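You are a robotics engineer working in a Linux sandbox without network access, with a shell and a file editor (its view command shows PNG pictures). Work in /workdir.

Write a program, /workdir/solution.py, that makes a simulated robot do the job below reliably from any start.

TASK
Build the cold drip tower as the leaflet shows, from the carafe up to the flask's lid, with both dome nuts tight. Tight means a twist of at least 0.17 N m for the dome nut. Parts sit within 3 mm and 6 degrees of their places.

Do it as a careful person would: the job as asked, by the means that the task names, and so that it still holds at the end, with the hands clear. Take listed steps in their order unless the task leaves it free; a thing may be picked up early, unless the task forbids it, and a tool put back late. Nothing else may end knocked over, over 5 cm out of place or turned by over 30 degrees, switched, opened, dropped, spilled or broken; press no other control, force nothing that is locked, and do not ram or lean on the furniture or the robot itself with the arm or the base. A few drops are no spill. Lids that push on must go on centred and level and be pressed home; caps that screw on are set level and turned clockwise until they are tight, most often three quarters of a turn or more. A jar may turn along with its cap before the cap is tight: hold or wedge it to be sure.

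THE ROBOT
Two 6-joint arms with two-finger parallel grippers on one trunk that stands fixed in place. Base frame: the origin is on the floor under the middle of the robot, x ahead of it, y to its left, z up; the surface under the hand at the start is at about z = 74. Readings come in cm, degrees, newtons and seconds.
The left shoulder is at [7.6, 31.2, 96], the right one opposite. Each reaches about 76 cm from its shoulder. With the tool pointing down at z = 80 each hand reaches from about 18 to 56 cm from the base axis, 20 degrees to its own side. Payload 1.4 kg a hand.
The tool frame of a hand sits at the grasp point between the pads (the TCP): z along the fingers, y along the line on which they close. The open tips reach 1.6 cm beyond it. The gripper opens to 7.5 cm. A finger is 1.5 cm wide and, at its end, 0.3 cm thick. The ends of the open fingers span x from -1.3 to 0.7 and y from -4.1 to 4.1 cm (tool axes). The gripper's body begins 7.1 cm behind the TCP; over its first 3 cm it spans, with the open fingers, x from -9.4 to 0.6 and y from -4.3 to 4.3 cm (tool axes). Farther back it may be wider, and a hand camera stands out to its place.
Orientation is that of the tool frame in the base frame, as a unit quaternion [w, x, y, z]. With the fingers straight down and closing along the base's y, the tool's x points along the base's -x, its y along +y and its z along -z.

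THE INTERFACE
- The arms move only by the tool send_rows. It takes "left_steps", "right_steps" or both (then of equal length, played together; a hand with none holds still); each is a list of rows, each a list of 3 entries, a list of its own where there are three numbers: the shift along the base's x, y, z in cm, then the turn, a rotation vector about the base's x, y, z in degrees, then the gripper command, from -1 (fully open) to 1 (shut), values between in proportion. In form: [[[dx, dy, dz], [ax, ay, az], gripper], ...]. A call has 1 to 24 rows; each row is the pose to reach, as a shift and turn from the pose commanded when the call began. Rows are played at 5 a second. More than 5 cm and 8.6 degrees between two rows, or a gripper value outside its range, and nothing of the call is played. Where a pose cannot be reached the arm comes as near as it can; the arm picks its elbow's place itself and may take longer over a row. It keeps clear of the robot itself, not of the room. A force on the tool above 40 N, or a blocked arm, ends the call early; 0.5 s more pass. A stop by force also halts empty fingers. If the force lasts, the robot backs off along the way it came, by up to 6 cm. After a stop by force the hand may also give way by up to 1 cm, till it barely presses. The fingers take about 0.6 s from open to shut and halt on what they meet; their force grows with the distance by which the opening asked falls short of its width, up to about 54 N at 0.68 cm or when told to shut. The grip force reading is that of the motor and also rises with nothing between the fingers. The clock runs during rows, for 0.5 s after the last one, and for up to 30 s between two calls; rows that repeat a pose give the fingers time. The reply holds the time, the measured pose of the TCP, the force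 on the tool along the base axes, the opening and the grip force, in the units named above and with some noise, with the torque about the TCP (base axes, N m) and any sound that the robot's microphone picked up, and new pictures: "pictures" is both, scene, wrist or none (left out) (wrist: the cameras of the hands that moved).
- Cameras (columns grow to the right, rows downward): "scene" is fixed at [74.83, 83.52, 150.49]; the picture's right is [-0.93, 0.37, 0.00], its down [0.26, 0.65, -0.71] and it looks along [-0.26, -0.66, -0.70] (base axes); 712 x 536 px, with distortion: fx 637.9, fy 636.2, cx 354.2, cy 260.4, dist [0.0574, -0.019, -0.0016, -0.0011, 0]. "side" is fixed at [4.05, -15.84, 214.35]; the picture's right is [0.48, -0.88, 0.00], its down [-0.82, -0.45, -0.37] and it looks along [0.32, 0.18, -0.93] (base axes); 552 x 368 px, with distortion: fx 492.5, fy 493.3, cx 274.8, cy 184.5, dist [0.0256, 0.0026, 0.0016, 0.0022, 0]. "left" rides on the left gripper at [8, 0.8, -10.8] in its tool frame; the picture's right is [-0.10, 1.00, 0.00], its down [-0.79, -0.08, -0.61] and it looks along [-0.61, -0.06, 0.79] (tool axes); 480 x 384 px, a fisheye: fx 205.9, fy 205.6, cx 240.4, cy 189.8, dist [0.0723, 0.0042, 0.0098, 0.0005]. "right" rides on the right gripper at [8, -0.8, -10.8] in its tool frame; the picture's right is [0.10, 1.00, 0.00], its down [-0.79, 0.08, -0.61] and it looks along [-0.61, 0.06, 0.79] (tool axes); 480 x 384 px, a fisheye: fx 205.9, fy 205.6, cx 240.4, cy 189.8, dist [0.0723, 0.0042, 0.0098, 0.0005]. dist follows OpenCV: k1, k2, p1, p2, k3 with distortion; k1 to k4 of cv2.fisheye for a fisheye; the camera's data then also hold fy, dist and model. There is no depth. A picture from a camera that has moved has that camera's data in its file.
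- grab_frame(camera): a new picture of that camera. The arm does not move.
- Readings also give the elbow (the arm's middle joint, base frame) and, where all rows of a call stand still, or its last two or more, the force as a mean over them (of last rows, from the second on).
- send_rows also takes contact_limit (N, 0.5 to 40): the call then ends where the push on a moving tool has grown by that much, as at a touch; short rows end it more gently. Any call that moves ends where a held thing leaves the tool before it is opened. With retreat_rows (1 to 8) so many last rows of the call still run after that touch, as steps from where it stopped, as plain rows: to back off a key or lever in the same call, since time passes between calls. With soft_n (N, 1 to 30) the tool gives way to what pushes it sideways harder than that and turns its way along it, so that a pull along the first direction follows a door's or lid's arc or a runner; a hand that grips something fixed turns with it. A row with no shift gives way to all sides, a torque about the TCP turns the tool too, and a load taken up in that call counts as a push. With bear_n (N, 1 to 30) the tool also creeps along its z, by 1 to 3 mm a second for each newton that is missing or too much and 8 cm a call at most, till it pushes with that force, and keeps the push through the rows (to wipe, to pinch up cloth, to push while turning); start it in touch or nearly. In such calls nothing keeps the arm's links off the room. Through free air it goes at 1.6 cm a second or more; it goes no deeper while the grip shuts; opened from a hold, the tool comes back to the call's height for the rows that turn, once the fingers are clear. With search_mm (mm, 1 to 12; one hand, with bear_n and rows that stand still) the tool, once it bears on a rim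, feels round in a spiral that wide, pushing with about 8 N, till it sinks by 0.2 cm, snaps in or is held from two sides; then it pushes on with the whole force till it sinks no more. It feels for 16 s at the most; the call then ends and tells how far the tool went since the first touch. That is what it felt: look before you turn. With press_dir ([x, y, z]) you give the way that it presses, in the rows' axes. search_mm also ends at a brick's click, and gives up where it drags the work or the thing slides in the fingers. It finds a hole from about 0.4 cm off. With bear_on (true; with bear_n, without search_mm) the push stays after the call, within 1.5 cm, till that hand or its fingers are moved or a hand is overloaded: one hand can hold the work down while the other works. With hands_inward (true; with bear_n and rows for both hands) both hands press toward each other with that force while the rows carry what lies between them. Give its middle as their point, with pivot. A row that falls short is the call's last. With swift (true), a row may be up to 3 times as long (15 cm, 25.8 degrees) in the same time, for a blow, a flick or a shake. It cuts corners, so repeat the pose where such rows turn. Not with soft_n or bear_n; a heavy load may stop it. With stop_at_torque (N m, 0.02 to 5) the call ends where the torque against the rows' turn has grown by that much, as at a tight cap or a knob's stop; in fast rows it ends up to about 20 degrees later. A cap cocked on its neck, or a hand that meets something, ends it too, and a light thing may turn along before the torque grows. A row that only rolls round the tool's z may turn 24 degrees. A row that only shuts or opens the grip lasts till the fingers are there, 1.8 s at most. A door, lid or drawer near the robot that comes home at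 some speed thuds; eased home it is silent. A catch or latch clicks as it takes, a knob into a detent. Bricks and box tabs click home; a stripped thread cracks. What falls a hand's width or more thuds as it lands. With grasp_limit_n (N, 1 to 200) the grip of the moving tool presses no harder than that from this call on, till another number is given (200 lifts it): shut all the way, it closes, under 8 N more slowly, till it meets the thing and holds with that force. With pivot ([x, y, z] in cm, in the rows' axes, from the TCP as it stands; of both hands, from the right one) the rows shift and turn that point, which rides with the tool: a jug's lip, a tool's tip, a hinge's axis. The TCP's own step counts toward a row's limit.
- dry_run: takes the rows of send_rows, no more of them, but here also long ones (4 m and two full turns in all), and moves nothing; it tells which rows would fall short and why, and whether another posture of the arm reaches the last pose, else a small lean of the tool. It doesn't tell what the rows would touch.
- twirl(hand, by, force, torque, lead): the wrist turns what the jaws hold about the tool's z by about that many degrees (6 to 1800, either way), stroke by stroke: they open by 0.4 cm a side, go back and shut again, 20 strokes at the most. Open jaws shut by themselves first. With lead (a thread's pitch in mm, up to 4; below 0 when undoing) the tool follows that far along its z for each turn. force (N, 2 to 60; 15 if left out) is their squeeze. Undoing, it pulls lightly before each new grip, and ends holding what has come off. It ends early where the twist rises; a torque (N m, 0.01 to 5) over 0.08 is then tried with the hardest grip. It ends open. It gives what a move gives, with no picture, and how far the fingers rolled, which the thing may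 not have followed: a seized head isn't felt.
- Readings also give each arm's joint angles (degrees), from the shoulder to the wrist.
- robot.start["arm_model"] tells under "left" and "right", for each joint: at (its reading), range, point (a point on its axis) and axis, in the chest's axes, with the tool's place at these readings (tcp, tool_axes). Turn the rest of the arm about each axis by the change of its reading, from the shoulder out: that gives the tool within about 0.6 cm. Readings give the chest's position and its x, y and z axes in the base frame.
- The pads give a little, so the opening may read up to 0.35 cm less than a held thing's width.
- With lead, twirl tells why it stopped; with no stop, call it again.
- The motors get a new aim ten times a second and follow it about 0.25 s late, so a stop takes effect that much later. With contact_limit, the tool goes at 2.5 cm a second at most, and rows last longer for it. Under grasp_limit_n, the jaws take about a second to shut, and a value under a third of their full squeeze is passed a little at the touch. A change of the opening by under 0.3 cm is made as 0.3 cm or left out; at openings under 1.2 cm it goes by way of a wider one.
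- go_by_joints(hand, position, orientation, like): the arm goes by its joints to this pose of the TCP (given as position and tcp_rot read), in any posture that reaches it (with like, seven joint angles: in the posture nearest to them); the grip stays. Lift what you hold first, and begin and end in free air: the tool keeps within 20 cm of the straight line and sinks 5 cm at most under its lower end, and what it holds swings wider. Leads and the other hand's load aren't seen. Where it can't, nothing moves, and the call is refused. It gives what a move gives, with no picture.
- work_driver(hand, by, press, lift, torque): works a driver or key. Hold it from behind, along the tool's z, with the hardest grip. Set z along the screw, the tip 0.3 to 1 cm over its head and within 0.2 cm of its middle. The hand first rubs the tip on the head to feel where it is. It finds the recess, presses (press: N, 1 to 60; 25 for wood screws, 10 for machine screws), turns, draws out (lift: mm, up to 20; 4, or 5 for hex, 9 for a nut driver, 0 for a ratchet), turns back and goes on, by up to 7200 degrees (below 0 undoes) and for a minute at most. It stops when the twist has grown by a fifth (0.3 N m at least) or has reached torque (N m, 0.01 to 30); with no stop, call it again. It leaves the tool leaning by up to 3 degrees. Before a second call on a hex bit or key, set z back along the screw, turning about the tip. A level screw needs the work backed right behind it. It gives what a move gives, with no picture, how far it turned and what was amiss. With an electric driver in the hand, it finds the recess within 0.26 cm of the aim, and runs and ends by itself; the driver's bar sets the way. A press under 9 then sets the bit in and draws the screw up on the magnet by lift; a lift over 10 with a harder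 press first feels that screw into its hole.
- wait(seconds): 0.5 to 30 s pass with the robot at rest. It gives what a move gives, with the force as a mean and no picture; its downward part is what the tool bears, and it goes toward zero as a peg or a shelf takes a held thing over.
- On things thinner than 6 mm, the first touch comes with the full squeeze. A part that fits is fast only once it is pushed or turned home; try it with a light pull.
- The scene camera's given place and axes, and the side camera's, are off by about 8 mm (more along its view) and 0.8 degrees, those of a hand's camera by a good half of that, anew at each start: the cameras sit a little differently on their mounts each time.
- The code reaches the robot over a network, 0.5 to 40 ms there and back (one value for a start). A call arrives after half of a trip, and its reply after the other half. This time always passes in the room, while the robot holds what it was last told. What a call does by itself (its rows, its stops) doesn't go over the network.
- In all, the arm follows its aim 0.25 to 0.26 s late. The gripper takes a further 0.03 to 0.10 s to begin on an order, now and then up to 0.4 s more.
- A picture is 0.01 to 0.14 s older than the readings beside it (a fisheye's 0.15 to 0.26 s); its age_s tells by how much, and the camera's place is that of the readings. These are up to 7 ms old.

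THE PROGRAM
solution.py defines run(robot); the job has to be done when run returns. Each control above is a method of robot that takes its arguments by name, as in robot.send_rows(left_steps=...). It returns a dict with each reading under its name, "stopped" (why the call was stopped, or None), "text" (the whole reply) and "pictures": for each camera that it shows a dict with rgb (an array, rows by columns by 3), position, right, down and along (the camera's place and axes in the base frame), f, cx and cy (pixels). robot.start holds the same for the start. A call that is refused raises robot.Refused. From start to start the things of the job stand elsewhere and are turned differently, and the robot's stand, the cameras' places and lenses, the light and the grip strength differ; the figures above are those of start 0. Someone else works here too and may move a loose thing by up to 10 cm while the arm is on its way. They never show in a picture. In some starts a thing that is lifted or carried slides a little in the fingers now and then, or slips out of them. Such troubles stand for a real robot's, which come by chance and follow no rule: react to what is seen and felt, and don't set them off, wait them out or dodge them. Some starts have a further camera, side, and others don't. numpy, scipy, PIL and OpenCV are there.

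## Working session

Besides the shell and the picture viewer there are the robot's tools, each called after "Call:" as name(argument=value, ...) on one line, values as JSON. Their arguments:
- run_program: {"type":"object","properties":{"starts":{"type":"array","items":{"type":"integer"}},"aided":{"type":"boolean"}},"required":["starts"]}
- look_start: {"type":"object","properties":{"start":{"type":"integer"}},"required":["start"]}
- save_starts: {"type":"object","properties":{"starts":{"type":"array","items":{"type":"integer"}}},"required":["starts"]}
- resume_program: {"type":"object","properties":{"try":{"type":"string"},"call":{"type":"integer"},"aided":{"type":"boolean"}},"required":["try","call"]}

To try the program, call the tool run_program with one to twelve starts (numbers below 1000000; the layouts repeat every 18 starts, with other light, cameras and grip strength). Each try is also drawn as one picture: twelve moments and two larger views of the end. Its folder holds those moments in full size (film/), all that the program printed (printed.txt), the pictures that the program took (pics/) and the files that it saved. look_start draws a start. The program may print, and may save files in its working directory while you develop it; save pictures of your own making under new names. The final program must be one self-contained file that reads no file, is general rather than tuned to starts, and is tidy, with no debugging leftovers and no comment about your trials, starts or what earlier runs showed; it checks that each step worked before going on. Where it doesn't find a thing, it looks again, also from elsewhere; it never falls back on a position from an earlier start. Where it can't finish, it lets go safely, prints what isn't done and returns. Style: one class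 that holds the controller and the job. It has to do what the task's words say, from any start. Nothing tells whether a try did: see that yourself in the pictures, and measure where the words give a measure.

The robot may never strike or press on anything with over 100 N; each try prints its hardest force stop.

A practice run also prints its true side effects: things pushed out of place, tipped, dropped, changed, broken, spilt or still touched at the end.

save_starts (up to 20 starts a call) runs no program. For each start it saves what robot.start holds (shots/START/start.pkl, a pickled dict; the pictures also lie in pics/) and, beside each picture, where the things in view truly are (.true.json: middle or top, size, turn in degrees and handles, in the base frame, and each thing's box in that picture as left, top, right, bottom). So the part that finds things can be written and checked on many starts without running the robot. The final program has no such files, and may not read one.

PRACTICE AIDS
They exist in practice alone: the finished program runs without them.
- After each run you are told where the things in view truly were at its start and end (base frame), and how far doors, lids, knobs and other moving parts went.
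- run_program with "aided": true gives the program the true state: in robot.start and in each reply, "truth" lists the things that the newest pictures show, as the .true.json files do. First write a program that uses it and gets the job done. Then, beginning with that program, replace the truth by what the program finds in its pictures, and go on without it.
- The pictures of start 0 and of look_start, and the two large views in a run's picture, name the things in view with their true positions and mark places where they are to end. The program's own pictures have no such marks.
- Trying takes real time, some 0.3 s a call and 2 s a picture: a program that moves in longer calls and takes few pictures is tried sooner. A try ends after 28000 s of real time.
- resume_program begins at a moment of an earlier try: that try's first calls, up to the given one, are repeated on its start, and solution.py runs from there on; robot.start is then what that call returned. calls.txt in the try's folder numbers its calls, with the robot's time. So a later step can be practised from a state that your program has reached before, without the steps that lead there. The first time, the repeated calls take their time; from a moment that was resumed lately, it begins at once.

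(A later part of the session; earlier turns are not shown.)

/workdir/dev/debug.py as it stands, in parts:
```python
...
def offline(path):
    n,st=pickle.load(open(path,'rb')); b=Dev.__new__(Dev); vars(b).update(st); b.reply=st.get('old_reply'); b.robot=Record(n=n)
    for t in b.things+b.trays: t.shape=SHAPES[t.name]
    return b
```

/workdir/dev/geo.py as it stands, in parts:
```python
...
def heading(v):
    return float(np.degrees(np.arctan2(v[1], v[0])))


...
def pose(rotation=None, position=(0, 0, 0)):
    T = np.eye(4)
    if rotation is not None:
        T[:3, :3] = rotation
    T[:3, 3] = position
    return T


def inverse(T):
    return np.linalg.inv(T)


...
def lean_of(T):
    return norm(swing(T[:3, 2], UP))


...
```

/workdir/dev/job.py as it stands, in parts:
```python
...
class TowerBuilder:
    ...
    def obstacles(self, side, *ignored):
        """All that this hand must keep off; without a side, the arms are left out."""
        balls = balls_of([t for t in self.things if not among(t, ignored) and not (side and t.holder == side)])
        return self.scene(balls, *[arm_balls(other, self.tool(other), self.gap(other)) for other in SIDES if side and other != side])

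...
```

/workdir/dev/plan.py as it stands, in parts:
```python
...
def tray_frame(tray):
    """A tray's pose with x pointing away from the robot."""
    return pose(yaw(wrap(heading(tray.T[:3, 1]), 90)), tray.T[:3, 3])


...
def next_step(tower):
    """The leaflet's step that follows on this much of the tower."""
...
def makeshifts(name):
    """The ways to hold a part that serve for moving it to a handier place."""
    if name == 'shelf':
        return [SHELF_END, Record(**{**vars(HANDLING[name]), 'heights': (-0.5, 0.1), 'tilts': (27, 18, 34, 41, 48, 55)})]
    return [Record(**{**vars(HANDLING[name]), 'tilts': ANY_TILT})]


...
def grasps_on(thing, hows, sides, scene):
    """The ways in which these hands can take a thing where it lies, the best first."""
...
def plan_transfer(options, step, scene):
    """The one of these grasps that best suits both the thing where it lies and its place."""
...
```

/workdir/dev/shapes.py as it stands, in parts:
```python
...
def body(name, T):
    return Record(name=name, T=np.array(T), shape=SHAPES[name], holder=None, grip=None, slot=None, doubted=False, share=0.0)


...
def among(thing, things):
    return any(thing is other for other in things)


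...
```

```bash
cd /workdir/dev; cat vision.py debug.py edit.py
```

```text
from geo import *
from shapes import *

# ---------------------------------------------------------------- pictures

EDGE_NOISE, EDGE_BIAS, EDGES_THAT_COUNT = 0.7, 0.2, 50


def camera_pose(picture):
    u, _, vt = np.linalg.svd(np.array([picture['right'], picture['down'], picture['along']], float).T)
    return pose(u @ vt, picture['position'])


def make_view(picture, eye, cast):
    """A hand camera's picture with its log brightness and chroma; eye is the camera's pose."""
    rgb = picture['rgb'].astype(np.float32)
    log = np.log(cv2.GaussianBlur(rgb, (0, 0), 0.7) + 6)
    tone = np.dstack([np.log(rgb.mean(2) + 12), log[..., 0] - log[..., 1] - cast[0], log[..., 2] - log[..., 1] - cast[1]])
    return Record(rgb=rgb, tone=tone.astype(np.float32), eye=eye, f=np.array([picture['f'], picture['fy']]),
                  c=np.array([picture['cx'], picture['cy']]), k=np.asarray(picture['dist'], float))


def pixels(view, points):
    q = (points - view.eye[:3, 3]) @ view.eye[:3, :3]
    r = np.hypot(q[..., 0], q[..., 1]) + 1e-9
    t = np.arctan2(r, q[..., 2])
    bent = t * np.polyval(np.r_[view.k[::-1], 1.0], t * t)
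    return q[..., :2] * (bent / r)[..., None] * view.f + view.c


def sample(image, uv):
    uv = np.asarray(uv, np.float32)
    return cv2.remap(image, uv[..., 0], uv[..., 1], cv2.INTER_LINEAR, borderMode=cv2.BORDER_REPLICATE)


def in_picture(view, uv, border=3):
    u, v = uv[..., 0], uv[..., 1]
    height, width = view.rgb.shape[:2]
    inside = (u > border) & (u < width - 1 - border) & (v > border) & (v < height - 1 - border)
    return inside & (np.hypot(u - view.c[0], v - view.c[1]) < 1.12 * view.f[0])


def table_chroma(view):
    """The chroma of the bare table, which is the brighter part of the area ahead."""
    uv = pixels(view, np.array(list(itertools.product(range(32, 72, 2), range(-16, 36, 2), [TABLE]))))
    tone = sample(view.tone, uv[in_picture(view, uv)][None])[0]
    return np.median(tone[tone[:, 0] > np.median(tone[:, 0]), 1:], 0)


def crosses(solid, eye, ends):
    """Which of the segments from the eye to the ends pass through a solid."""
    ray = ends - eye
    if solid.kind == 'hull':
        rate, depth = ray @ solid.planes[:, :3].T, solid.planes[:, :3] @ eye + solid.planes[:, 3]
        t = -depth / np.where(np.abs(rate) < 1e-9, 1e-9, rate)
        entering = rate < -1e-9
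        return np.maximum(np.where(entering, t, 0).max(1), 0) < np.minimum(np.where(entering, 1, t).min(1), 1)
    dz = np.where(np.abs(ray[:, 2]) < 1e-9, 1e-9, ray[:, 2])
    ta, tb = (solid.z0 - eye[2]) / dz, (solid.z1 - eye[2]) / dz
    lo, hi = np.maximum(np.minimum(ta, tb), 0), np.minimum(np.maximum(ta, tb), 1)
    slope = (solid.r1 - solid.r0) / (solid.z1 - solid.z0)
    r, dr, e = solid.r0 + slope * (eye[2] - solid.z0), slope * dz, eye[:2] - solid.at
    a, b, c = (ray[:, :2] ** 2).sum(1) - dr * dr, ray[:, :2] @ e - r * dr, e @ e - r * r
    a = np.where(np.abs(a) < 1e-9, 1e-9, a)
    if solid.kind == 'band':
        root = np.sqrt(np.maximum(b * b - a * c, 0))
        t = np.stack([-b - root, -b + root]) / a
        return (root > 0) & ((t > lo) & (t < hi)).any(0)
    t = np.stack([lo, hi, np.clip(-b / a, lo, np.maximum(lo, hi))])
    return (lo < hi) & ((a * t * t + 2 * b * t + c).min(0) < 0)


def hidden(eye, points, things, glass=False):
    """Which of the points the things hide from the eye, or else which of them lie behind their glass."""
    rays = unit(points - eye)
    ends, blocked = points - 0.12 * rays, np.zeros(len(points), bool)
    for thing in things:
        offset = middle_of(thing) - eye
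        along = np.clip(rays @ offset, 0, np.linalg.norm(points - eye, axis=1))
        if not (np.linalg.norm(offset - along[:, None] * rays, axis=1) < thing.shape.size).any():
            continue
        back = inverse(thing.T)
        local_eye, local_ends = apply(back, eye), apply(back, ends)
        for solid in thing.shape.solids:
            if solid.colour == 'glass' if glass else solid.opaque:
                blocked |= crosses(solid, local_eye, local_ends)
    return blocked


def solid_edges(solid, eye, step):
    """Candidate edges of a solid in its own frame: points, tangents, points within the material, and which are creases."""
    out = []

    def ring(r, z, within, crease):
        count = int(np.clip(2 * np.pi * r / step, 12, 72))
        a = (np.arange(count) + 0.5) * 2 * np.pi / count + np.arctan2(*(eye[:2] - solid.at)[::-1])
        radial, centre = np.stack([np.cos(a), np.sin(a), 0 * a], 1), np.append(solid.at, 0)
        tangents = radial[:, [1, 0, 2]] * [-1, 1, 0]
        out.append((centre + z * UP + r * radial, tangents, centre + within[1] * UP + within[0] * radial, crease))

    def line(a, b, within, crease=False):
        count = int(np.clip(round(norm(b - a) / step), 1, 40))
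        points = a + np.outer((np.arange(count) + 0.5) / count, b - a)
        out.append((points, np.tile(unit(b - a), (count, 1)), np.tile(within, (count, 1)), crease))

    if solid.kind == 'hull':
        for a, b, upper in solid.lines:
            line(a, b, np.append(solid.middle[:2], a[2] - 0.01) if upper else solid.middle, upper and eye[2] > a[2] + 2)
    elif solid.kind == 'bore':
        ring(solid.r0, solid.z0, (solid.r0 + 0.2, solid.z0), True)
    else:
        e = eye[:2] - solid.at
        steepness = (eye[2] - solid.z1) / (norm(e) + 1e-9) if solid.flat else 0
        if solid.kind == 'band':
            for z in (solid.z0, solid.z1):
                ring(solid.r0, z, (solid.r0, solid.middle[2]), True)
        else:
            ring(solid.r1, solid.z1, (0, solid.z1 if steepness > 0.35 else solid.middle[2]), steepness > 0.35)
            if steepness < 0.9:
                ring(solid.r0, solid.z0, (0, solid.middle[2]), False)
        cosine = (solid.r0 + (solid.r1 - solid.r0) * (eye[2] - solid.z0) / (solid.z1 - solid.z0)) / (norm(e) + 1e-9)
        if abs(cosine) < 0.95 and steepness < 0.9:
            for sign in (-1, 1):
                radial = toward(heading(e) + sign * np.degrees(np.arccos(cosine)))
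                line(np.append(solid.at, solid.z0) + solid.r0 * radial, np.append(solid.at, solid.z1) + solid.r1 * radial, solid.middle)
    points, tangents, within = (np.vstack([o[i] for o in out]) for i in range(3))
    return points, tangents, within, np.concatenate([np.full(len(o[0]), o[3]) for o in out])


def outline_of(view, thing, spacing=3.0):
    """A thing's contours and creases in its own frame, with tangents, outward directions, colours and weights."""
    eye = apply(inverse(thing.T), view.eye[:3, 3])
    found = []
    for solid in thing.shape.solids:
        step = spacing * solid.spacing * max(norm(solid.middle - eye), 8.0) / view.f[0]
        points, tangents, within, crease = solid_edges(solid, eye, step)
        outward = unit(np.cross(points - eye, tangents))
        outward *= np.where(((within - points) * outward).sum(1) > 0, -1, 1)[:, None]
        beside = eye + 3 * (points - eye + outward * np.linalg.norm(points - eye, axis=1)[:, None] * 0.5 / view.f[0])
        keep = np.ones(len(points), bool)
        for other in thing.shape.solids:
            if other.kind in ('cone', 'hull') and other.colour == solid.colour:
                keep &= ~crosses(other, eye, beside)
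        keep |= crease
        found.append((points[keep], tangents[keep], outward[keep], np.tile(COLOURS[solid.colour], (keep.sum(), 1)),
                      np.full(keep.sum(), 0.2 if solid.colour == 'glass' else 1.0)))
    return [np.concatenate(column) for column in zip(*found)]


def project(view, T, outline):
    """An outline at pose T as edges in the picture, with their normals and their motion per cm."""
    points, tangents, outward = apply(T, outline[0]), outline[1] @ T[:3, :3].T, outline[2] @ T[:3, :3].T
    uv = pixels(view, points)
    rate = (pixels(view, points[:, None] + 0.01 * np.eye(3)) - uv[:, None]).transpose(0, 2, 1) * 100
    normal = unit(np.einsum('nij,nj->ni', rate, tangents)[:, ::-1] * [1, -1])
    normal *= np.sign(np.einsum('ni,nij,nj->n', normal, rate, outward))[:, None]
    return Record(points=points, uv=uv, normal=normal, rate=rate, colours=outline[3], weights=outline[4])


def seen_outline(view, thing, others, spacing=3.0):
    outline = outline_of(view, thing, spacing)
    points = apply(thing.T, outline[0])
    keep = in_picture(view, pixels(view, points))
    keep[keep] = ~hidden(view.eye[:3, 3], points[keep], [thing, *others])
    outline[4][hidden(view.eye[:3, 3], points, others, glass=True)] *= 0.2
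    return [column[keep] for column in outline]


def twist_rate(edges, origin):
    """How the edges move in the picture per unit of twist about the origin."""
    return np.concatenate([edges.rate, np.radians(np.cross((edges.points - origin)[:, None, :], edges.rate))], -1)


def likeness(tone, colours):
    """How well tones fit materials."""
    miss = ((tone[..., 1:] - colours[..., :2]) / colours[..., 2:4]) ** 2
    light = np.maximum(np.maximum(colours[..., 4] - tone[..., 0], tone[..., 0] - colours[..., 5]), 0) / 0.3
    return 1 / (1 + (0.25 * (miss[..., 0] + miss[..., 1]) + light * light) ** 2)


def edge_score(view, inside, outside, colours):
    inner, outer = sample(view.tone, inside), sample(view.tone, outside)
    step = (inner - outer) ** 2
    contrast = step[..., 0] + 5 * (step[..., 1] + step[..., 2])
    return contrast / (contrast + 0.04) * (0.15 + 0.85 * likeness(inner, colours)) * (1 - 0.4 * likeness(outer, colours))


def search(view, edges, rate, count=1500):
    """The mix of the rate's columns, each about one at the most, that lays the edges best on the picture."""
    pick = np.linspace(0, len(edges.uv) - 1, min(len(edges.uv), 140)).astype(int)
    uv, normal, colours, weights, rate = (a[pick].astype(np.float32) for a in (edges.uv, edges.normal, edges.colours, edges.weights, rate))
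    width = float(np.sqrt((rate ** 2).sum((1, 2)).mean()))
    random = np.random.default_rng(0)
    best = np.zeros((1, 6), np.float32)
    for scale, keep in ((1.15, 30), (0.4, 12), (0.16, 5), (0.06, 1)):
        trials = np.repeat(best, count // len(best), 0)
        trials = np.vstack([best, trials + scale * random.standard_normal(trials.shape)]).astype(np.float32)
        moved = uv + (trials @ rate.reshape(-1, 6).T).reshape(len(trials), -1, 2)
        reach = normal * float(np.clip(0.25 * width * scale, 1.3, 3.5))
        score = edge_score(view, moved - reach, moved + reach, colours)
        score = (score * in_picture(view, moved)) @ weights / weights.sum() - 0.003 * (trials ** 2).sum(1)
        best = trials[np.argsort(-score)[:keep]]
        count = max(count // 2, 200)
        if width * scale < 1.5:
            break
    return best[0]


def find_edges(view, edges, reach):
    """How far along its normal the picture shows each edge, and how clearly."""
    steps = np.arange(-reach - 1, reach + 1.01, 0.5)
    line = edges.uv[:, None] + steps[:, None] * edges.normal[:, None]
    side = edges.normal[:, None, ::-1] * [0.8, -0.8]
    profile = (sample(view.rgb, line - side) + sample(view.rgb, line) + sample(view.rgb, line + side)) / 3
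    slope = profile[:, 2:] - profile[:, :-2]
    grey = slope.mean(2, keepdims=True)
    slope = np.sqrt(grey[..., 0] ** 2 + 4 * ((slope - grey) ** 2).mean(2))
    strength = slope / (0.5 * profile[:, 1:-1].mean(2) + 25)
    middle = steps[2:-2]
    peak = (slope[:, 1:-1] >= slope[:, :-2]) & (slope[:, 1:-1] > slope[:, 2:])
    fits = 0.3 + 0.7 * likeness(sample(view.tone, line[:, 2:-2] - 1.5 * edges.normal[:, None]), edges.colours[:, None])
    clear = strength[:, 1:-1] ** 2 / (strength[:, 1:-1] ** 2 + 0.01) * fits * peak
    index = np.argmax(clear * np.exp(-0.5 * (middle / (0.8 * reach)) ** 2), 1)
    rows = np.arange(len(index))
    a, b, c = (slope[rows, index + i] for i in range(3))
    return middle[index] + 0.25 * np.clip((a - c) / np.minimum(a - 2 * b + c, -1e-6), -1, 1), clear[rows, index]


def fit(view, start, covariance, outline_at):
    """Lays an outline on the picture, beginning at a pose whose twist has this covariance.

    Gives the pose, the share of the edges that were found, and the picture's evidence on the twist in information form;
    None where too little of the outline is in view."""
    outline = outline_at(start)
    if outline[4].sum() < 10:
        return None
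    covariance = covariance + 1e-8 * np.eye(6)
    root = np.linalg.cholesky(covariance)
    edges = project(view, start, outline)
    twist = root @ search(view, edges, twist_rate(edges, start[:3, 3]) @ root)
    prior = np.zeros((7, 7))
    prior[:6, :6], prior[6, 6] = np.linalg.inv(covariance), EDGE_BIAS ** -2
    estimate = np.append(twist, 0.0)
    for reach, renew in ((3, True), (2.5, False), (2, True), (1.5, False)):
        T = twisted(start, estimate[:6])
        outline = outline_at(T) if renew else outline
        if outline[4].sum() < 10:
            return None
        edges = project(view, T, outline)
        offset, clear = find_edges(view, edges, reach)
        rows = np.c_[np.einsum('ni,nij->nj', edges.normal, twist_rate(edges, T[:3, 3])), np.ones(len(offset))]
        offset = offset + rows[:, :6] @ estimate[:6]
        for width in (reach, reach / 2, max(reach / 3, 0.7)):
            weight = clear * np.sqrt(edges.weights) / (1 + ((offset - rows @ estimate) / width) ** 2) ** 2
            weight *= min(1.0, EDGES_THAT_COUNT / (weight.sum() + 1e-9)) / EDGE_NOISE ** 2
            information, evidence = (rows.T * weight) @ rows, (rows.T * weight) @ offset
            estimate = np.linalg.solve(information + prior, evidence)
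    found = (np.abs(offset - rows @ estimate) < 0.8) * np.minimum(clear / 0.4, 1)
    link = information[:6, 6] / (information[6, 6] + prior[6, 6])
    tint = likeness(sample(view.tone, np.stack([edges.uv - depth * edges.normal for depth in (1.5, 3.5)])), edges.colours).max(0)
    return Record(T=twisted(start, estimate[:6]), count=edges.weights.sum(), share=np.average(found, weights=edges.weights),
                  tint=np.average(tint, weights=edges.weights),
                  information=information[:6, :6] - np.outer(link, information[6, :6]), evidence=evidence[:6] - link * evidence[6])


def fit_thing(view, thing, covariance, others, squash=np.eye(4)):
    def outline_at(T):
        points, *rest = seen_outline(view, Record(T=T @ squash, shape=thing.shape), others)
        return [apply(squash, points), *rest]

    return fit(view, thing.T, covariance, outline_at)


def fit_mount(view, mount, gap):
    """Where the camera truly sits on the hand, from the outline of the fingers."""
    spread = lever(-mount[:3, 3]) @ np.diag([0.4, 0.4, 0.45, 0.3, 0.3, 0.3])
    result = fit(Record(**{**vars(view), 'eye': mount}), np.eye(4), spread @ spread.T, lambda T: finger_outline(gap))
    return inverse(result.T) @ mount


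def covered(view, things):
    """A mask of the picture's border and of what these things fill in it."""
    grid = np.dstack(np.meshgrid(np.arange(view.rgb.shape[1]), np.arange(view.rgb.shape[0])))
    mask = (~in_picture(view, grid)).astype(np.uint8)
    for thing in things:
        for solid in thing.shape.solids:
            points = apply(thing.T, solid.skin)
            points = points[unit(points - view.eye[:3, 3]) @ view.eye[:3, 2] > 0.2]
            if solid.opaque and solid.kind != 'band' and len(points) > 3:
                cv2.fillConvexPoly(mask, cv2.convexHull(pixels(view, points).round().astype(np.int32)), 1)
    return mask


def scan(view, name, rests, cells, step, mask):
    """Tries a shape in each of these resting poses at each cell of the table. Gives the best distinct poses with their scores."""
    shape, foot, scored = SHAPES[name], view.eye[:3, 3] * [1, 1, 0], []
    cells = cells[sample(mask, pixels(view, cells + UP)[None])[0] == 0] if shape.size < 8 else cells
    cells = cells[(unit(cells - view.eye[:3, 3]) @ view.eye[:3, 2] > 0.4) & (np.linalg.norm(cells - view.eye[:3, 3], axis=1) < 75)]
    if not len(cells):
        return []
    radial = unit((cells - foot) * [1, 1, 0])
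    frames = np.stack([radial, np.cross(UP, radial), 0 * radial + UP], 1).astype(np.float32)
    distance = np.linalg.norm((cells - foot)[:, :2], axis=1)
    rings = (np.arctan2(distance, view.eye[2, 3] - TABLE) / 0.2).astype(int)
    for ring, rest in itertools.product(np.unique(rings), rests):
        chosen = np.flatnonzero(rings == ring)
        model = Record(T=shifted(rest, foot + [distance[chosen].mean(), 0, TABLE]), shape=shape)
        outline = outline_of(view, model)
        index = np.flatnonzero(~hidden(view.eye[:3, 3], apply(model.T, outline[0]), [model]) & (outline[4] > 0.5))
        points, _, outward, colours, _ = (column[index[np.linspace(0, len(index) - 1, 40).astype(int)]] for column in outline)
        inside, outside = (pixels(view, apply(rest, points + sign * 0.55 * step * outward) @ frames[chosen] + cells[chosen, None])
                           for sign in (-1, 1))
        open_ = (sample(mask, inside) | sample(mask, outside)) == 0
        score = (edge_score(view, inside, outside, colours) * open_).sum(1) / (0.7 * open_.sum(1) + 12)
        scored += [(score[k], pose(frames[chosen[k]].T, cells[chosen[k]]) @ rest, rest) for k in np.argsort(-score)[:40]]
    best = []
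    for score, T, rest in sorted(scored, key=lambda pair: -pair[0]):
        if all(norm(apply(T, shape.middle) - apply(other, shape.middle)) > 2.5 * step for _, other, _ in best):
            best.append((score, T, rest))
            if len(best) == 10:
                break
    return best
# dev wrapper: logs, saves frames and states; uses truth where a detector is missing
import sys,os,pickle,time,traceback,json
sys.path.insert(0,'/workdir/dev')
from job import *
import dv,world
np.set_printoptions(precision=2,suppress=True,linewidth=200)
class Counting:
    def __init__(s,robot,n=0): s.r=robot; s.n=n; s.start=robot.start; s.Refused=robot.Refused; s.last=None
    def __getattr__(s,k):
        def f(**kw):
            s.n+=1; s.last=getattr(s.r,k)(**kw); return s.last
        return f
KNOWN={'time','arm_model','stopped','text','pictures','truth','chest position','chest axes'}
class Dev(TowerBuilder):
    nframe=0; truth=None; lift=1.0
    def say(s,*a): print(f'[{s.robot.n} {s.reply["time"]:.0f}s]',*a,file=open('log.txt','a'))
    def view(s,side):
        v=super().view(side); r=s.robot.last; s.truth=r.get('truth'); s.lastpic=r['pictures'][side]; s.lastview=v; return v
    def dump(s,tag):
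        v=s.lastview; pic=dict(s.lastpic)
        rec=dict(cam=v.side,tag=tag,pic=pic,truth=s.truth,read={k:x for k,x in s.reply.items() if k not in('pictures','text','truth')},eye=s.tool(v.side)@s.mount[v.side],mount=s.mount[v.side],cast=s.cast[v.side],
                 things=[(t.name,t.T.copy(),t.holder) for t in s.things+s.trays],tools={h:s.tool(h) for h in SIDES},call=s.robot.n)
        pickle.dump(rec,open(f'f{s.nframe:03d}.pkl','wb')); s.nframe+=1
    def true_of(s,t):
        c=[x for x in s.truth or [] if dv.NAMES.get(x['name'])==t.name]
        m=apply(t.T,[0,0,t.shape.height/2])
        return min(c,key=lambda x:norm(m-x['centre'])) if c else None
    def off(s,t):
        x=s.true_of(t)
        if x is None: return ''
        return f'err{apply(t.T,[0,0,t.shape.height/2])-x["centre"]} lean {lean_of(t.T):.1f}/{x["tilt"]}'
    def sight(s,view,thing,window=None,**k):
        import job
        keep=job.fit_thing; out=[]
        job.fit_thing=lambda *a:(out.append(keep(*a)),out[-1])[1]
        try: r=super().sight(view,thing,window,**k)
        finally: job.fit_thing=keep
        s.shares.append(f'{thing.name[:4]}{"*"*bool(thing.holder)}:'+('-' if not out or out[0] is None else f'{out[0].share:.2f}/{out[0].tint:.1f}/{out[0].count:.0f}')+{True:'',False:'!',None:'?'}[r])
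        return r
    shares=[]
    def look(s,side,*things,**k):
        s.shares=[]; r=super().look(side,*things,**k)
        s.say(f'  f{s.nframe} look',side[0],' '.join(s.shares),s.off(things[-1]) if things else ''); s.dump('look'); r.dumped=1; s.moved(); return r
    def moved(s):
        known=vars(s).setdefault('seen_at',[])
        for x in s.truth or []:
            n=dv.NAMES.get(x['name']); c=[t for t in s.things if t.name==n]
            if c and not any(t.holder for t in c) and min(norm(apply(t.T,[0,0,t.shape.height/2])-x['centre']) for t in c)>2 and (n,x['centre']) not in known:
                known.append((n,x['centre'])); s.say('TRUTH elsewhere',n,x['centre'],'tilt',x['tilt'],'yaw',x['yaw'])
    def check_seat(s,side,thing,step):
        s.step=step
        try: return super().check_seat(side,thing,step)
        finally: s.say('  check',s.shares[-1],s.off(thing)); s.dump('check'); s.report(side,thing,step.support)
    def inspect(s,side,thing,support):
        try: super().inspect(side,thing,support)
        finally: s.report(side,thing,support)
    def report(s,side,thing,support):
        a,b=s.true_of(thing),s.true_of(support)
        s.say('   miss',s.misfit(thing,place_of(s.step)),'true',None if not(a and b) else (np.array(a['centre'])-[0,0,a['size'][2]/2]-np.array(b['centre'])+[0,0,b['size'][2]/2]-s.step.support.T[:3,:3]@s.step.offset),a and a['tilt'],'F',s.reply[side+'_contact_force'],'lag',twist_between(s.reading(side),s.command[side])[:3],'gap',s.gap(side))
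    def seat(s,side,thing,step): s.say('seat',thing.name); return super().seat(side,thing,step)
    def stand(s,thing,step): s.say('STAND',thing.name,step.support.T[:3,3],step.leans[1]); return super().stand(thing,step)
    def pick(s,plan):
        thing=plan.thing; T=thing.T@plan.grasp; s.say('pick',thing.name,plan.side,'az %.0f tilt %.0f worst %.1f'%(azimuth_of(T),180-lean_of(T),plan.worst),thing.T[:3,3]); super().pick(plan)
        s.say(' gap',s.gap(plan.side),'grip moved',twist_between(inverse(plan.grasp),thing.grip))
    def note_stroke(s,side,nut,step,cut):
        r=s.reply; x=s.true_of(nut)
        s.say('     stroke az %.0f'%azimuth_of(s.tool(side)),'tq',r[side+'_torque'],'F',r[side+'_contact_force'],'gap',s.gap(side),'grip',r[side+'_gripper_force'],'h %.2f'%s.height(nut,step),x and (x['centre'][2],x['yaw']))
    def note_carry(s,holds):
        if s.aided: s.truth=s.robot.grab_frame(camera='scene').get('truth')
        x=s.true_of(s.tower[0]); s.say(' carry',s.tower[0].T[:3,3],'%.0f'%heading(s.tower[0].T[:3,0]),x and (x['centre'],x['yaw'],x['tilt'],x['foot_top_z'][0]),*[(twist_between(s.tool(h),rod_pose(h,s.tower[0].T,holds[h])),s.reply[h+'_contact_force']) for h in SIDES])
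    def note(s,trouble):
        s.say('TROUBLE',repr(trouble),' < '.join(f'{f.name}:{f.lineno}' for f in traceback.extract_tb(trouble.__traceback__)[::-1] if 'debug' not in f.filename))
        s.ntrouble=getattr(s,'ntrouble',0)+1; s.save(f't{s.ntrouble}')
    def press(s,side,T,force,lead): s.say('  press',force,'tilt %.0f'%(180-lean_of(T)),s.gap(side)); super().press(side,T,force,lead)
    def screw(s,*a):
        if s.skip_nuts: s.say('screw skipped'); a[2].offset[2]+=.65; return
        super().screw(*a); s.say('tight')
    skip_nuts=False
    def wiggle(s,*a): s.say('   wiggle',a[-2:]); super().wiggle(*a)
    def let_go(s,side,thing): s.say('let go'); super().let_go(side,thing)
    def find_again(s,thing): s.say('FIND AGAIN',thing.name,thing.T[:3,3]); super().find_again(thing)
    def lose(s,side,thing): s.say('LOST',thing.name,thing.T[:3,3],'gap',s.gap(side)); super().lose(side,thing)
    def find_tower(s): s.say('FIND TOWER'); super().find_tower(); s.say(s.off(s.tower[0]))
    def take(s,reply):
        super().take(reply)
        for k,v in reply.items():
            if k not in KNOWN and not k.startswith(('left_','right_','stops so','stopped in','head pan')) and 'joints allow' not in k: s.say('REPLY',k,v)
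    def play(s,paths,**o):
        c=super().play(paths,**o)
        if c: s.say('CUT',c)
        return c
    def save(s,tag=None):
        st={k:v for k,v in vars(s).items() if k not in('robot','reply','lastview','lastpic')}; st['old_reply']={k:x for k,x in s.reply.items() if k not in('pictures','truth')}
        pickle.dump((s.robot.n,st),open(f'state_{tag or len(s.tower)-1}.pkl','wb')); s.say('== saved',tag or len(s.tower)-1)
    def add_part(s,step): s.step=step; super().add_part(step); s.save()
    def move_base(s): r=super().move_base(); s.say('base moved',r,s.tower[0].T[:3,3]); s.save(); return r
    def survey(s):
        if not s.tower: super().survey(); s.save('survey')
    def find(s,view,names,*a):
        n=len(s.P); s.shares=[]; super().find(view,names,*a)
        s.say(f'  f{s.nframe} find',view.side[0],names,' '.join(s.shares),' | '.join(f'{t.name} '+(s.off(t) if t.name!='tray' else f'{t.T[:2,3]} {heading(t.T[:3,0]):.0f}') for t in s.things+s.trays if t.slot.start>=n))
        if getattr(view,'dumped',0)==0: s.dump('find'); view.dumped=1
def run(robot,resume=None,action=None):
    R=Counting(robot); b=Dev(R)
    if resume:
        R.n,st=pickle.load(open(resume,'rb')); vars(b).update(st)
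        for t in b.things+b.trays:
            t.shape=SHAPES[t.name]; t.doubted=getattr(t,'doubted',False); t.share=getattr(t,'share',0)
            if hasattr(t,'how'): t.how=HANDLING[t.name] if t.how.tilts==HANDLING[t.name].tilts else SHELF_END if t.how.along<0 else t.how
    t=time.time(); b.aided='truth' in robot.start
    try: (action or Dev.build)(b)
    except Exception as e: traceback.print_exc(file=open('log.txt','a')); print(repr(e),'at part',len(b.tower)); b.save('end')
    if b.aided:
        T=robot.grab_frame(camera='scene').get('truth'); json.dump(T,open('final.json','w'))
    print('parts',len(b.tower)-1,'wall',round(time.time()-t),'cpu',round(time.process_time()))
def offline(path):
    n,st=pickle.load(open(path,'rb')); b=Dev.__new__(Dev); vars(b).update(st); b.reply=st.get('old_reply'); b.robot=Record(n=n)
    for t in b.things+b.trays: t.shape=SHAPES[t.name]
    return b
def sub(path,pairs):
    s=open(path).read()
    for a,b in pairs:
        assert s.count(a)==1,(path,a,s.count(a))
        s=s.replace(a,b)
    open(path,'w').write(s)
def swap(path,start,end,new):
    s=open(path).read(); assert s.count(start)==1,(start,s.count(start)); i=s.index(start); j=s.index(end,i+1)
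    open(path,'w').write(s[:i]+new+s[j:])
```

```bash
cd /workdir/runs; nproc; for d in 047* 048* 049* 050*; do echo "$d first=$(ls -tr --time-style=+%T -l $d/*.pkl 2>/dev/null| head -1 | awk '{print $6}') last=$(ls -t --time-style=+%T -l $d/*.pkl 2>/dev/null| head -1| awk '{print $6}') $(grep -h parts $d/printed.txt | tail -1) $(tail -1 $d/log.txt | cut -c1-14)"; done; du -sh /workdir/runs; df -h /workdir | tail -1
```

```text
2
047_start0 first=01:04:51 last=01:17:09 parts 9 wall 743 cpu 100 [410 553s] == 
047_start13 first=01:04:50 last=01:15:22 parts 8 wall 643 cpu 86 [382 485s] == 
047_start16 first=01:04:51 last=01:05:53 parts 1 wall 74 cpu 15 [38 52s] == sa
047_start4 first=01:04:50 last=01:16:31 parts 9 wall 705 cpu 91 [449 558s] == 
048_start31 first=01:21:15 last=01:25:44 parts 0 wall 280 cpu 99 [132 252s] == 
048_start34 first=01:21:15 last=01:37:27 parts 9 wall 985 cpu 103 [497 617s] STA
048_start36 first=01:21:15 last=01:49:56 parts 15 wall 1731 cpu 146 [806 1063s] ==
048_start43 first=01:21:14 last=01:22:18 parts 0 wall 74 cpu 19 [42 59s]   f19
049* first= last=  
050_start31 first=02:05:41 last=02:43:41 parts 15 wall 2291 cpu 159 [946 1248s] ==
050_start34 first=02:05:38 last=02:20:05 parts 9 wall 879 cpu 104 [493 636s] STA
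050_start35 first=02:05:39 last=02:31:56 parts 10 wall 1587 cpu 86 [635 844s] == 
050_start43 first=02:05:40 last=02:17:31 parts 8 wall 721 cpu 90 [416 516s] == 
5.3G	/workdir/runs
/dev/vda        252G  6.9G   75G   9% /grep: 049*/printed.txt: No such file or directory
tail: cannot open '049*/log.txt' for reading: No such file or directory
```

```bash
cd /workdir; cat dev/dv.py dev/q4.py dev/q5.py dev/show.py
```

```text
# dev helpers for vision
import sys,pickle,json,time,glob
sys.path.insert(0,'/workdir/dev')
from vision import *
from sheet import load,sheet,bright
np.set_printoptions(precision=2,suppress=True,linewidth=180)
NAMES={'drip tower base':'base','small carafe':'carafe','drip collar':'collar','tower shelf':'shelf','spacer tube':'spacer','grounds beaker':'beaker','stem filter':'filter','spreader dish':'dish','drip valve':'valve','flask seal':'seal','water flask':'flask','flask lid':'lid','dome nut':'nut'}
def read_pose(r,h):
    q=r[h+'_tcp_rot']; return pose(Rotation.from_quat([q[1],q[2],q[3],q[0]]).as_matrix(),r[h+'_position'])
def nominal_mount(h):
    s=1 if h=='left' else -1
    R=np.array([[-0.0995*s,0.995,0],[-0.7882,-0.0788*s,-0.6103],[-0.6073,-0.0607*s,0.7922]]).T
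    u,_,vt=np.linalg.svd(R); return pose(u@vt,[8,0.8*s,-10.8])
def truth_bodies(truth):
    B=[]
    for t in [t for t in truth if t['name'] in NAMES]:
        b=body(NAMES[t['name']],pose(yaw(t['yaw']),np.array(t['centre'])-[0,0,t['size'][2]/2])); b.tilt=t['tilt']
        if t['tilt']==0: b.T[2,3]=t['foot_top_z'][0]
        B.append(b)
    return B
def frame_view(f,mount=None,cast=(0,0)):
    h=f['cam']; T=read_pose(f['read'],h); M=inverse(T)@camera_pose(f['pic'])
    v=make_view(f['pic'],T@(M if mount is None else mount),cast); v.read=T; v.hand=h; v.given=M; v.gap=f['read'][h+'_finger_gap']
    v.mount=M if mount is None else mount
    return v
def hand_body(v): return Record(name='hand',T=v.eye@inverse(v.mount),shape=hand_shape(v.hand,round(v.gap,1)))
def start_frames(s):
    d=pickle.load(open(f'/workdir/shots/{s}/start.pkl','rb'))
    tr={}
    for c in ('scene','side','left','right'):
        try:
            for t in json.load(open(f'/workdir/shots/{s}/pics/000_{c}.true.json'))['things']: tr[(t['name'],tuple(t['centre']))]=t
        except FileNotFoundError: pass
    return [dict(cam=h,pic=d['pictures'][h],read=d,truth=list(tr.values())) for h in ('left','right')]
def overlay(v,bodies,sc=2,gain=None,others=None,crop=None,flip=False):
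    g=gain or 150/np.percentile(v.rgb,80)
    im=cv2.resize(np.clip(v.rgb*g,0,255).astype(np.uint8),None,fx=sc,fy=sc,interpolation=cv2.INTER_CUBIC)
    for b in bodies:
        ol=seen_outline(v,b,[o for o in (bodies if others is None else others) if o is not b])
        if not len(ol[0]): continue
        e=project(v,b.T,ol)
        o,c=find_edges(v,e,2)
        for uv,oo,cc in zip(e.uv,o,c):
            p=np.round(((uv+.5)*sc-.5)*16).astype(int)
            cv2.circle(im,tuple(int(x) for x in p),int(8+2*sc),(0,255,0) if abs(oo)<1 and cc>.25 else (255,0,255),-1,cv2.LINE_AA,4)
    if crop is not None:
        (x,y),r=crop; im=cv2.getRectSubPix(im,(int(2*r*sc),int(2*r*sc)),(float((x+.5)*sc-.5),float((y+.5)*sc-.5)))
    return im[::-1,::-1].copy() if flip else im
def locate_cam(v,B,sp=np.array([.35,.35,.35,3,3,3])):
    """camera pose from true bodies: fits the whole scene as one outline in the tool's frame"""
    tool=v.eye@inverse(v.mount); hb=hand_body(v); eye0=v.eye.copy()
    O=pose(None,tool[:3,3])
    def ol(T):
        M=T@inverse(O); cols=[]
        Bs=[Record(name=b.name,T=M@b.T,shape=b.shape) for b in B]
        for b,b0 in zip(Bs,B):
            o=seen_outline(v,b,[x for x in Bs if x is not b]+[hb]); L=inverse(O)@b0.T
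            cols.append([apply(L,o[0]),o[1]@L[:3,:3].T,o[2]@L[:3,:3].T,o[3],o[4]])
        return [np.concatenate(c) for c in zip(*cols)]
    r=fit(v,O,np.diag(sp**2),ol)
    if r is None: return None
    v.eye=O@inverse(r.T)@eye0
    return r
def upright(v,T,half,zc,n=440,gamma=.7):
    """pinhole patch of a body, its axis upright; returns image and projector"""
    c=apply(T,[0,0,zc]); eye=v.eye[:3,3]; D=norm(c-eye); d=(c-eye)/D
    r=unit(np.cross(d,T[:3,2])); dn=np.cross(d,r); g=(np.arange(n)-(n-1)/2)*2*half/n
    uv=pixels(v,c+g[None,:,None]*r+g[:,None,None]*dn).astype(np.float32)
    im=cv2.remap(v.rgb,uv[...,0],uv[...,1],cv2.INTER_CUBIC); im=np.clip(im/np.percentile(im,99),0,1)**gamma*255
    def to(W):
        Q=np.asarray(W,float)-eye
        return np.stack([Q@r,Q@dn],-1)/(Q@d)[...,None]*D*n/(2*half)+(n-1)/2
    return im.astype(np.uint8),to
def patch(v,b,half,zc,n=440,others=(),dots=True):
    im,to=upright(v,b.T,half,zc,n)
    if dots:
        ol=seen_outline(v,b,[o for o in others if o is not b])
        if len(ol[0]):
            e=project(v,b.T,ol)
            o,c=find_edges(v,e,2)
            for p,oo,cc in zip(to(e.points),o,c): cv2.circle(im,tuple(int(a) for a in np.round(p*16)),22,(0,255,0) if abs(oo)<.6 and cc>.25 else (255,0,255),-1,cv2.LINE_AA,4)
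    return im
def find_mount(f):
    v=frame_view(f); return fit_mount(v,nominal_mount(f['cam']),v.gap),1
def mounts(s): return {f['cam']:find_mount(f)[0] for f in start_frames(s)}
def located(sel=lambda run,i,s:True,cast=None):
    for run,i,s,eye,M in pickle.load(open('/workdir/dev/frames.pkl','rb')):
        if not sel(run,i,s): continue
        f=load(run,i); v=frame_view(f,M,cast_of(run,s,f['cam'])); v.eye=eye; v.B=truth_bodies(f['truth']); v.key=(run,i); v.start=s; v.frame=f
        yield v
@lru_cache(None)
def cast_of(run,s,h):
    f=start_frames(s)[h=='right'] if s<18 else load(run,int(h=='right'))
    return tuple(table_chroma(frame_view(f)))
from debug import *
from dv import *
run=sys.argv[1]
for i in map(int,sys.argv[2:]):
    f=pickle.load(open(f'/workdir/runs/{run}/f{i:03d}.pkl','rb'))
    v=frame_view(f,f['mount'],f['cast']); B=[body(n,T) for n,T,h in f['things'] if n not in('tray','nut','filter') and not h]; best=None
    rs=np.random.default_rng(0)
    for k in range(10):
        v.eye=twisted(f['tools'][f['cam']],rs.standard_normal(6)*[.4,.4,.6,2,2,2]*(k>0))@f['mount']
        r=locate_cam(v,B,np.array([.4,.4,.4,2,2,2])); r=locate_cam(v,B,np.array([.2,.2,.2,1,1,1]))
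        if k==0: s0=r.share
        if best is None or r.share>best[0]: best=r.share,v.eye.copy()
    tool=best[1]@inverse(v.mount)
    print(i,f['cam'],'share %.2f %.2f'%(s0,best[0]),'read->true',twist_between(v.read,tool),'est->true',twist_between(f['tools'][f['cam']],tool),'q',posture(f['cam'],v.read).angles.round())
import os; os.environ['OMP_NUM_THREADS']=os.environ['OPENBLAS_NUM_THREADS']='1'
from debug import *
import glob,job
from multiprocessing import Pool
class Rep(Dev):
    def say(s,*a): s.out.append(' '.join(map(str,a)))
    def dump(s,tag): pass
    def load(s,f):
        s.take(dict(f['read'])); s.truth=f['truth']; side=f['cam']
        s.mount.setdefault(side,inverse(s.reading(side))@camera_pose(f['pic']))
        v=make_view(f['pic'],s.tool(side)@s.mount[side],s.cast[side]); v.side=side; return v
    def view(s,side): return s.load(s.next)
def f(run):
    F=[pickle.load(open(p,'rb')) for p in sorted(glob.glob(run+'/f0[01]?.pkl'))[:9]]
    s=Rep(Record(start=dict(F[0]['read']),n=0)); s.out=[]; k=0; s.mv=[]
    while F[k]['tag']=='find':
        view=s.load(F[k]); side=view.side
        if k<2: s.calibrate(view)
        for t in s.things: s.sight(view,t)
        if s.missing(['base']): s.find(view,['base'],np.array([50,6]),26)
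        if not any(tray.T[1,3]*OUTWARD[side]>0 for tray in s.trays): s.find(view,['tray'],np.array([48,5+30*OUTWARD[side]]),24)
        k+=1
        if s.things and len(s.trays)==2 and k%2==0: break
    if len(s.trays)<2: return run+' FAIL '+'\n'.join(s.out)
    s.trays.sort(key=lambda tray:-tray.T[1,3]); s.room=room_round(s.trays[1]); s.tower=s.things[:1]
    for side,tray,groups in zip(SIDES,list(s.trays),(KIT[3:7],KIT[:3]+KIT[7:])):
        s.next=next(x for x in F if x['tag']=='look' and x['cam']==side); view=s.look(side)
        s.find(view,['tray'],tray.T[:3,3],13); s.trays=[o for o in s.trays if o is not tray or len(s.trays)==2]; s.arrange(); new=s.trays[side=='right']; s.mv.append('kept' if new is tray else round(norm(new.T[:2,3]-tray.T[:2,3]),1)); tray=new
        for g in groups: s.find(view,g,tray.T[:3,3]+[3,0,0],28 if g[0]=='shelf' else 20)
        s.sight(view,tray)
    s.truth=[t for x in F for t in x['truth']][::-1]
    E=np.array([apply(t.T,[0,0,t.shape.height/2])-s.true_of(t)['centre'] for t in s.things]); m=np.median(E,0); r=np.linalg.norm(E-m,axis=1)
    o=f'{run.split("/")[-1]} views {k} common {m} rest {np.median(r):.2f} max {r.max():.2f} {s.things[r.argmax()].name} moved {s.mv} trays {[round(float(t.share),2) for t in s.trays]} min share {min((round(float(t.share),2),t.name) for t in s.things)} doubted {[t.name for t in s.things if t.doubted]} missing {s.missing(sum(KIT,[]))}'
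    return o+('\n'+'\n'.join(s.out) if os.environ.get('V') else '')
if __name__=='__main__':
    runs=[p for a in sys.argv[1:] for p in sorted(glob.glob('/workdir/runs/'+a))]
    with Pool(2) as P: print('\n'.join(P.map(f,runs,1)))
# show.py run name half frames...   : patches round a thing with the estimated outlines (top row: bare)
from dv import *
import glob
def frame(run,i):
    d=sorted(glob.glob(f'/workdir/runs/{run}*'))[0]; f=pickle.load(open(f'{d}/f{i:03d}.pkl','rb'))
    v=make_view(f['pic'],f['eye'],f['cast']); v.side=f['cam']; v.f_=f
    v.B=[body(n,T) for n,T,h in f['things'] if n!='tray']
    for b,(n,T,h) in zip(v.B,[t for t in f['things'] if t[0]!='tray']): b.holder=h
    v.H=[Record(T=T,shape=hand_shape(h,round(float(np.clip(f['read'][h+'_finger_gap'],0,7.5)),1))) for h,T in f['tools'].items()]
    return v
if __name__=='__main__':
    run,name,half=sys.argv[1],sys.argv[2],float(sys.argv[3]); cols=[]
    ids=list(map(int,sys.argv[4:])); n=min(440,1760//len(ids))
    for i in ids:
        v=frame(run,i)
        if name=='all':
            cols.append(overlay(v,v.B,2 if len(ids)<3 else 1,others=v.B+v.H,flip=True)); continue
        b=max([b for b in v.B if b.name==name.rstrip('-')],key=lambda b:b.T[2,3]*(-1 if name[-1]=='-' else 1))
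        a=patch(v,b,half,b.shape.height/2,n,dots=False); c=patch(v,b,half,b.shape.height/2,n,others=v.B+v.H)
        cv2.putText(a,f'f{i} {v.side}',(3,14),0,.5,(255,255,0)); cols.append(np.vstack([a,c]))
    if name=='all' and len(cols)>3:
        cols+=[cols[0]*0]*(-len(cols)%3); cols=[np.vstack([np.hstack(cols[k:k+3]) for k in range(0,len(cols),3)])]
    cv2.imwrite('/workdir/v/s.png',np.hstack(cols)[...,::-1])
```

```bash
cd /workdir/runs; for d in 04[1-6]*; do echo "$d first=$(ls -tr --time-style=+%T -l $d/*.pkl 2>/dev/null| head -1 | awk '{print $6}') last=$(ls -t --time-style=+%T -l $d/*.pkl 2>/dev/null| head -1| awk '{print $6}') $(grep -h parts $d/printed.txt | tail -1)"; done 2>/dev/null; free -g
```

```text
041_start3 first=23:24:18 last=23:24:18 parts 0 wall 7 cpu 3
042_start3 first= last= parts 0 wall 37 cpu 3
043_start1 first=23:30:47 last=23:56:57 parts 15 wall 1584 cpu 104
043_start10 first=23:30:28 last=23:53:55 parts 12 wall 1417 cpu 120
043_start11 first=23:31:13 last=23:34:46 parts 1 wall 231 cpu 25
043_start12 first=23:30:48 last=23:49:10 parts 15 wall 1115 cpu 79
043_start14 first=23:30:44 last=23:32:43 parts 0 wall 131 cpu 27
043_start15 first=23:30:25 last=23:42:12 parts 8 wall 716 cpu 60
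043_start3 first=23:30:46 last=23:46:29 parts 8 wall 955 cpu 125
043_start5 first=23:30:27 last=23:49:04 parts 15 wall 1127 cpu 86
043_start6 first=23:31:15 last=23:35:28 parts 2 wall 267 cpu 28
043_start7 first=23:30:27 last=23:35:52 parts 2 wall 335 cpu 29
043_start8 first=23:31:14 last=23:34:20 parts 2 wall 201 cpu 21
043_start9 first=23:31:15 last=23:35:13 parts 2 wall 253 cpu 34
044_start7 first=00:06:16 last=00:18:33 parts 2 wall 752 cpu 14
045_start7 first=00:22:52 last=00:40:45 parts 2 wall 1105 cpu 13
046_start13 first= last= 
               total        used        free      shared  buff/cache   available
Mem:               3           0           3           0           0           3
Swap:              0           0           0
```

```bash
cd /workdir; grep -h "CUT" runs/04[3-9]*/log.txt runs/050*/log.txt | sed 's/^\[[^]]*\] //; s/[0-9.]\+/N/g' | sort | uniq -c | sort -rn | cut -c1-250 | head; grep -h -A1 "LOST" runs/04[3-9]*/log.txt runs/050*/log.txt | cut -c1-150; cat > dev/q7.py <<'E'
from debug import *
b=offline('/workdir/runs/050_start43/state_8.pkl')
F=tray_frame(b.trays[1]); print(F[:3,3],heading(F[:3,0]))
sh=[t for t in b.things if t.name=='shelf' and not among(t,b.tower)][0]
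print(inverse(F)@sh.T)
step=next_step(b.tower); scene=b.obstacles(None,sh)
for x in (12,11,10.2,9,8,7,5,1.6):
    t=body('shelf',F@pose(yaw(90),[x,0,RIB_TOP]))
    o=grasps_on(t,[HANDLING['shelf']],SIDES,scene); p=plan_transfer(o,step,scene)
    m=grasps_on(t,makeshifts('shelf'),SIDES,scene)
    print(x,t.T[:2,3],round(p.worst,2),[(x.how is SHELF_END,round(180-lean_of(x.grasp)),round(x.picking,2)) for x in m[:5]])
E
cd dev; python3 q7.py
```

```text
     10 CUT right hand out of reach, approached as far as the arm can
      8 CUT stopped in row N (right hand): the arm was blocked; the commanded pose is now the measured one
      3 CUT stopped in row N (right hand): the held thing left the tool; the commanded pose is now the measured one
      3 CUT stopped in row N (right hand): the force on the tool passed its limit at N N (the readings are from after the stop); the commanded pose is now the measured one
      3 CUT stopped in row N (left hand): the held thing left the tool; the commanded pose is now the measured one
[738 847s] LOST seal [ 45.97  16.66 107.69] gap 1.84
[739 848s] FIND AGAIN seal [45.97 16.66 74.4 ]
--
[19 31s] LOST carafe [49.05 44.37 78.63] gap 4.08
[20 32s] FIND AGAIN carafe [49.05 44.37 74.4 ]
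--
[387 482s] LOST nut [ 27.86 -34.33  74.48] gap 0.0
[388 484s] FIND AGAIN nut [ 27.86 -34.33  74.4 ]
[ 54.99 -23.25  74.01] -2.4466053361261686
[[-0.   -0.99  0.16 14.67]
 [ 1.   -0.01 -0.01  4.54]
 [ 0.01  0.16  0.99  1.23]
 [ 0.    0.    0.    1.  ]]
12 [ 66.98 -23.76] 0.6 [(False, 34, np.float64(0.73)), (False, 34, np.float64(0.73)), (False, 34, np.float64(0.73)), (False, 34, np.float64(0.53)), (False, 34, np.float64(0.47))]
11 [ 65.98 -23.72] 0.73 [(False, 34, np.float64(0.73)), (False, 34, np.float64(0.73)), (False, 34, np.float64(0.73)), (False, 34, np.float64(0.73)), (False, 34, np.float64(0.73))]
10.2 [ 65.18 -23.69] 0.8 [(False, 34, np.float64(0.73)), (False, 34, np.float64(0.73)), (False, 34, np.float64(0.73)), (False, 34, np.float64(0.73)), (False, 34, np.float64(0.73))]
9 [ 63.98 -23.63] 0.8 [(False, 27, np.float64(0.87)), (False, 27, np.float64(0.82)), (False, 27, np.float64(0.78)), (False, 27, np.float64(0.64)), (False, 27, np.float64(0.57))]
8 [ 62.98 -23.59] 0.8 [(False, 27, np.float64(1.84)), (False, 27, np.float64(1.75)), (False, 27, np.float64(1.69)), (False, 27, np.float64(1.54)), (False, 27, np.float64(1.46))]
7 [ 61.99 -23.55] 0.8 [(False, 27, np.float64(2.47)), (False, 27, np.float64(2.1)), (False, 27, np.float64(1.99)), (False, 27, np.float64(1.89)), (False, 27, np.float64(1.87))]
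5 [ 59.99 -23.46] 0.8 [(False, 27, np.float64(2.41)), (False, 27, np.float64(2.27)), (False, 27, np.float64(2.77)), (False, 27, np.float64(2.69)), (False, 27, np.float64(2.6))]
1.6 [ 56.59 -23.32] 0.8 [(False, 27, np.float64(2.22)), (False, 27, np.float64(2.1)), (False, 27, np.float64(2.34)), (False, 27, np.float64(2.47)), (False, 27, np.float64(2.55))]
```

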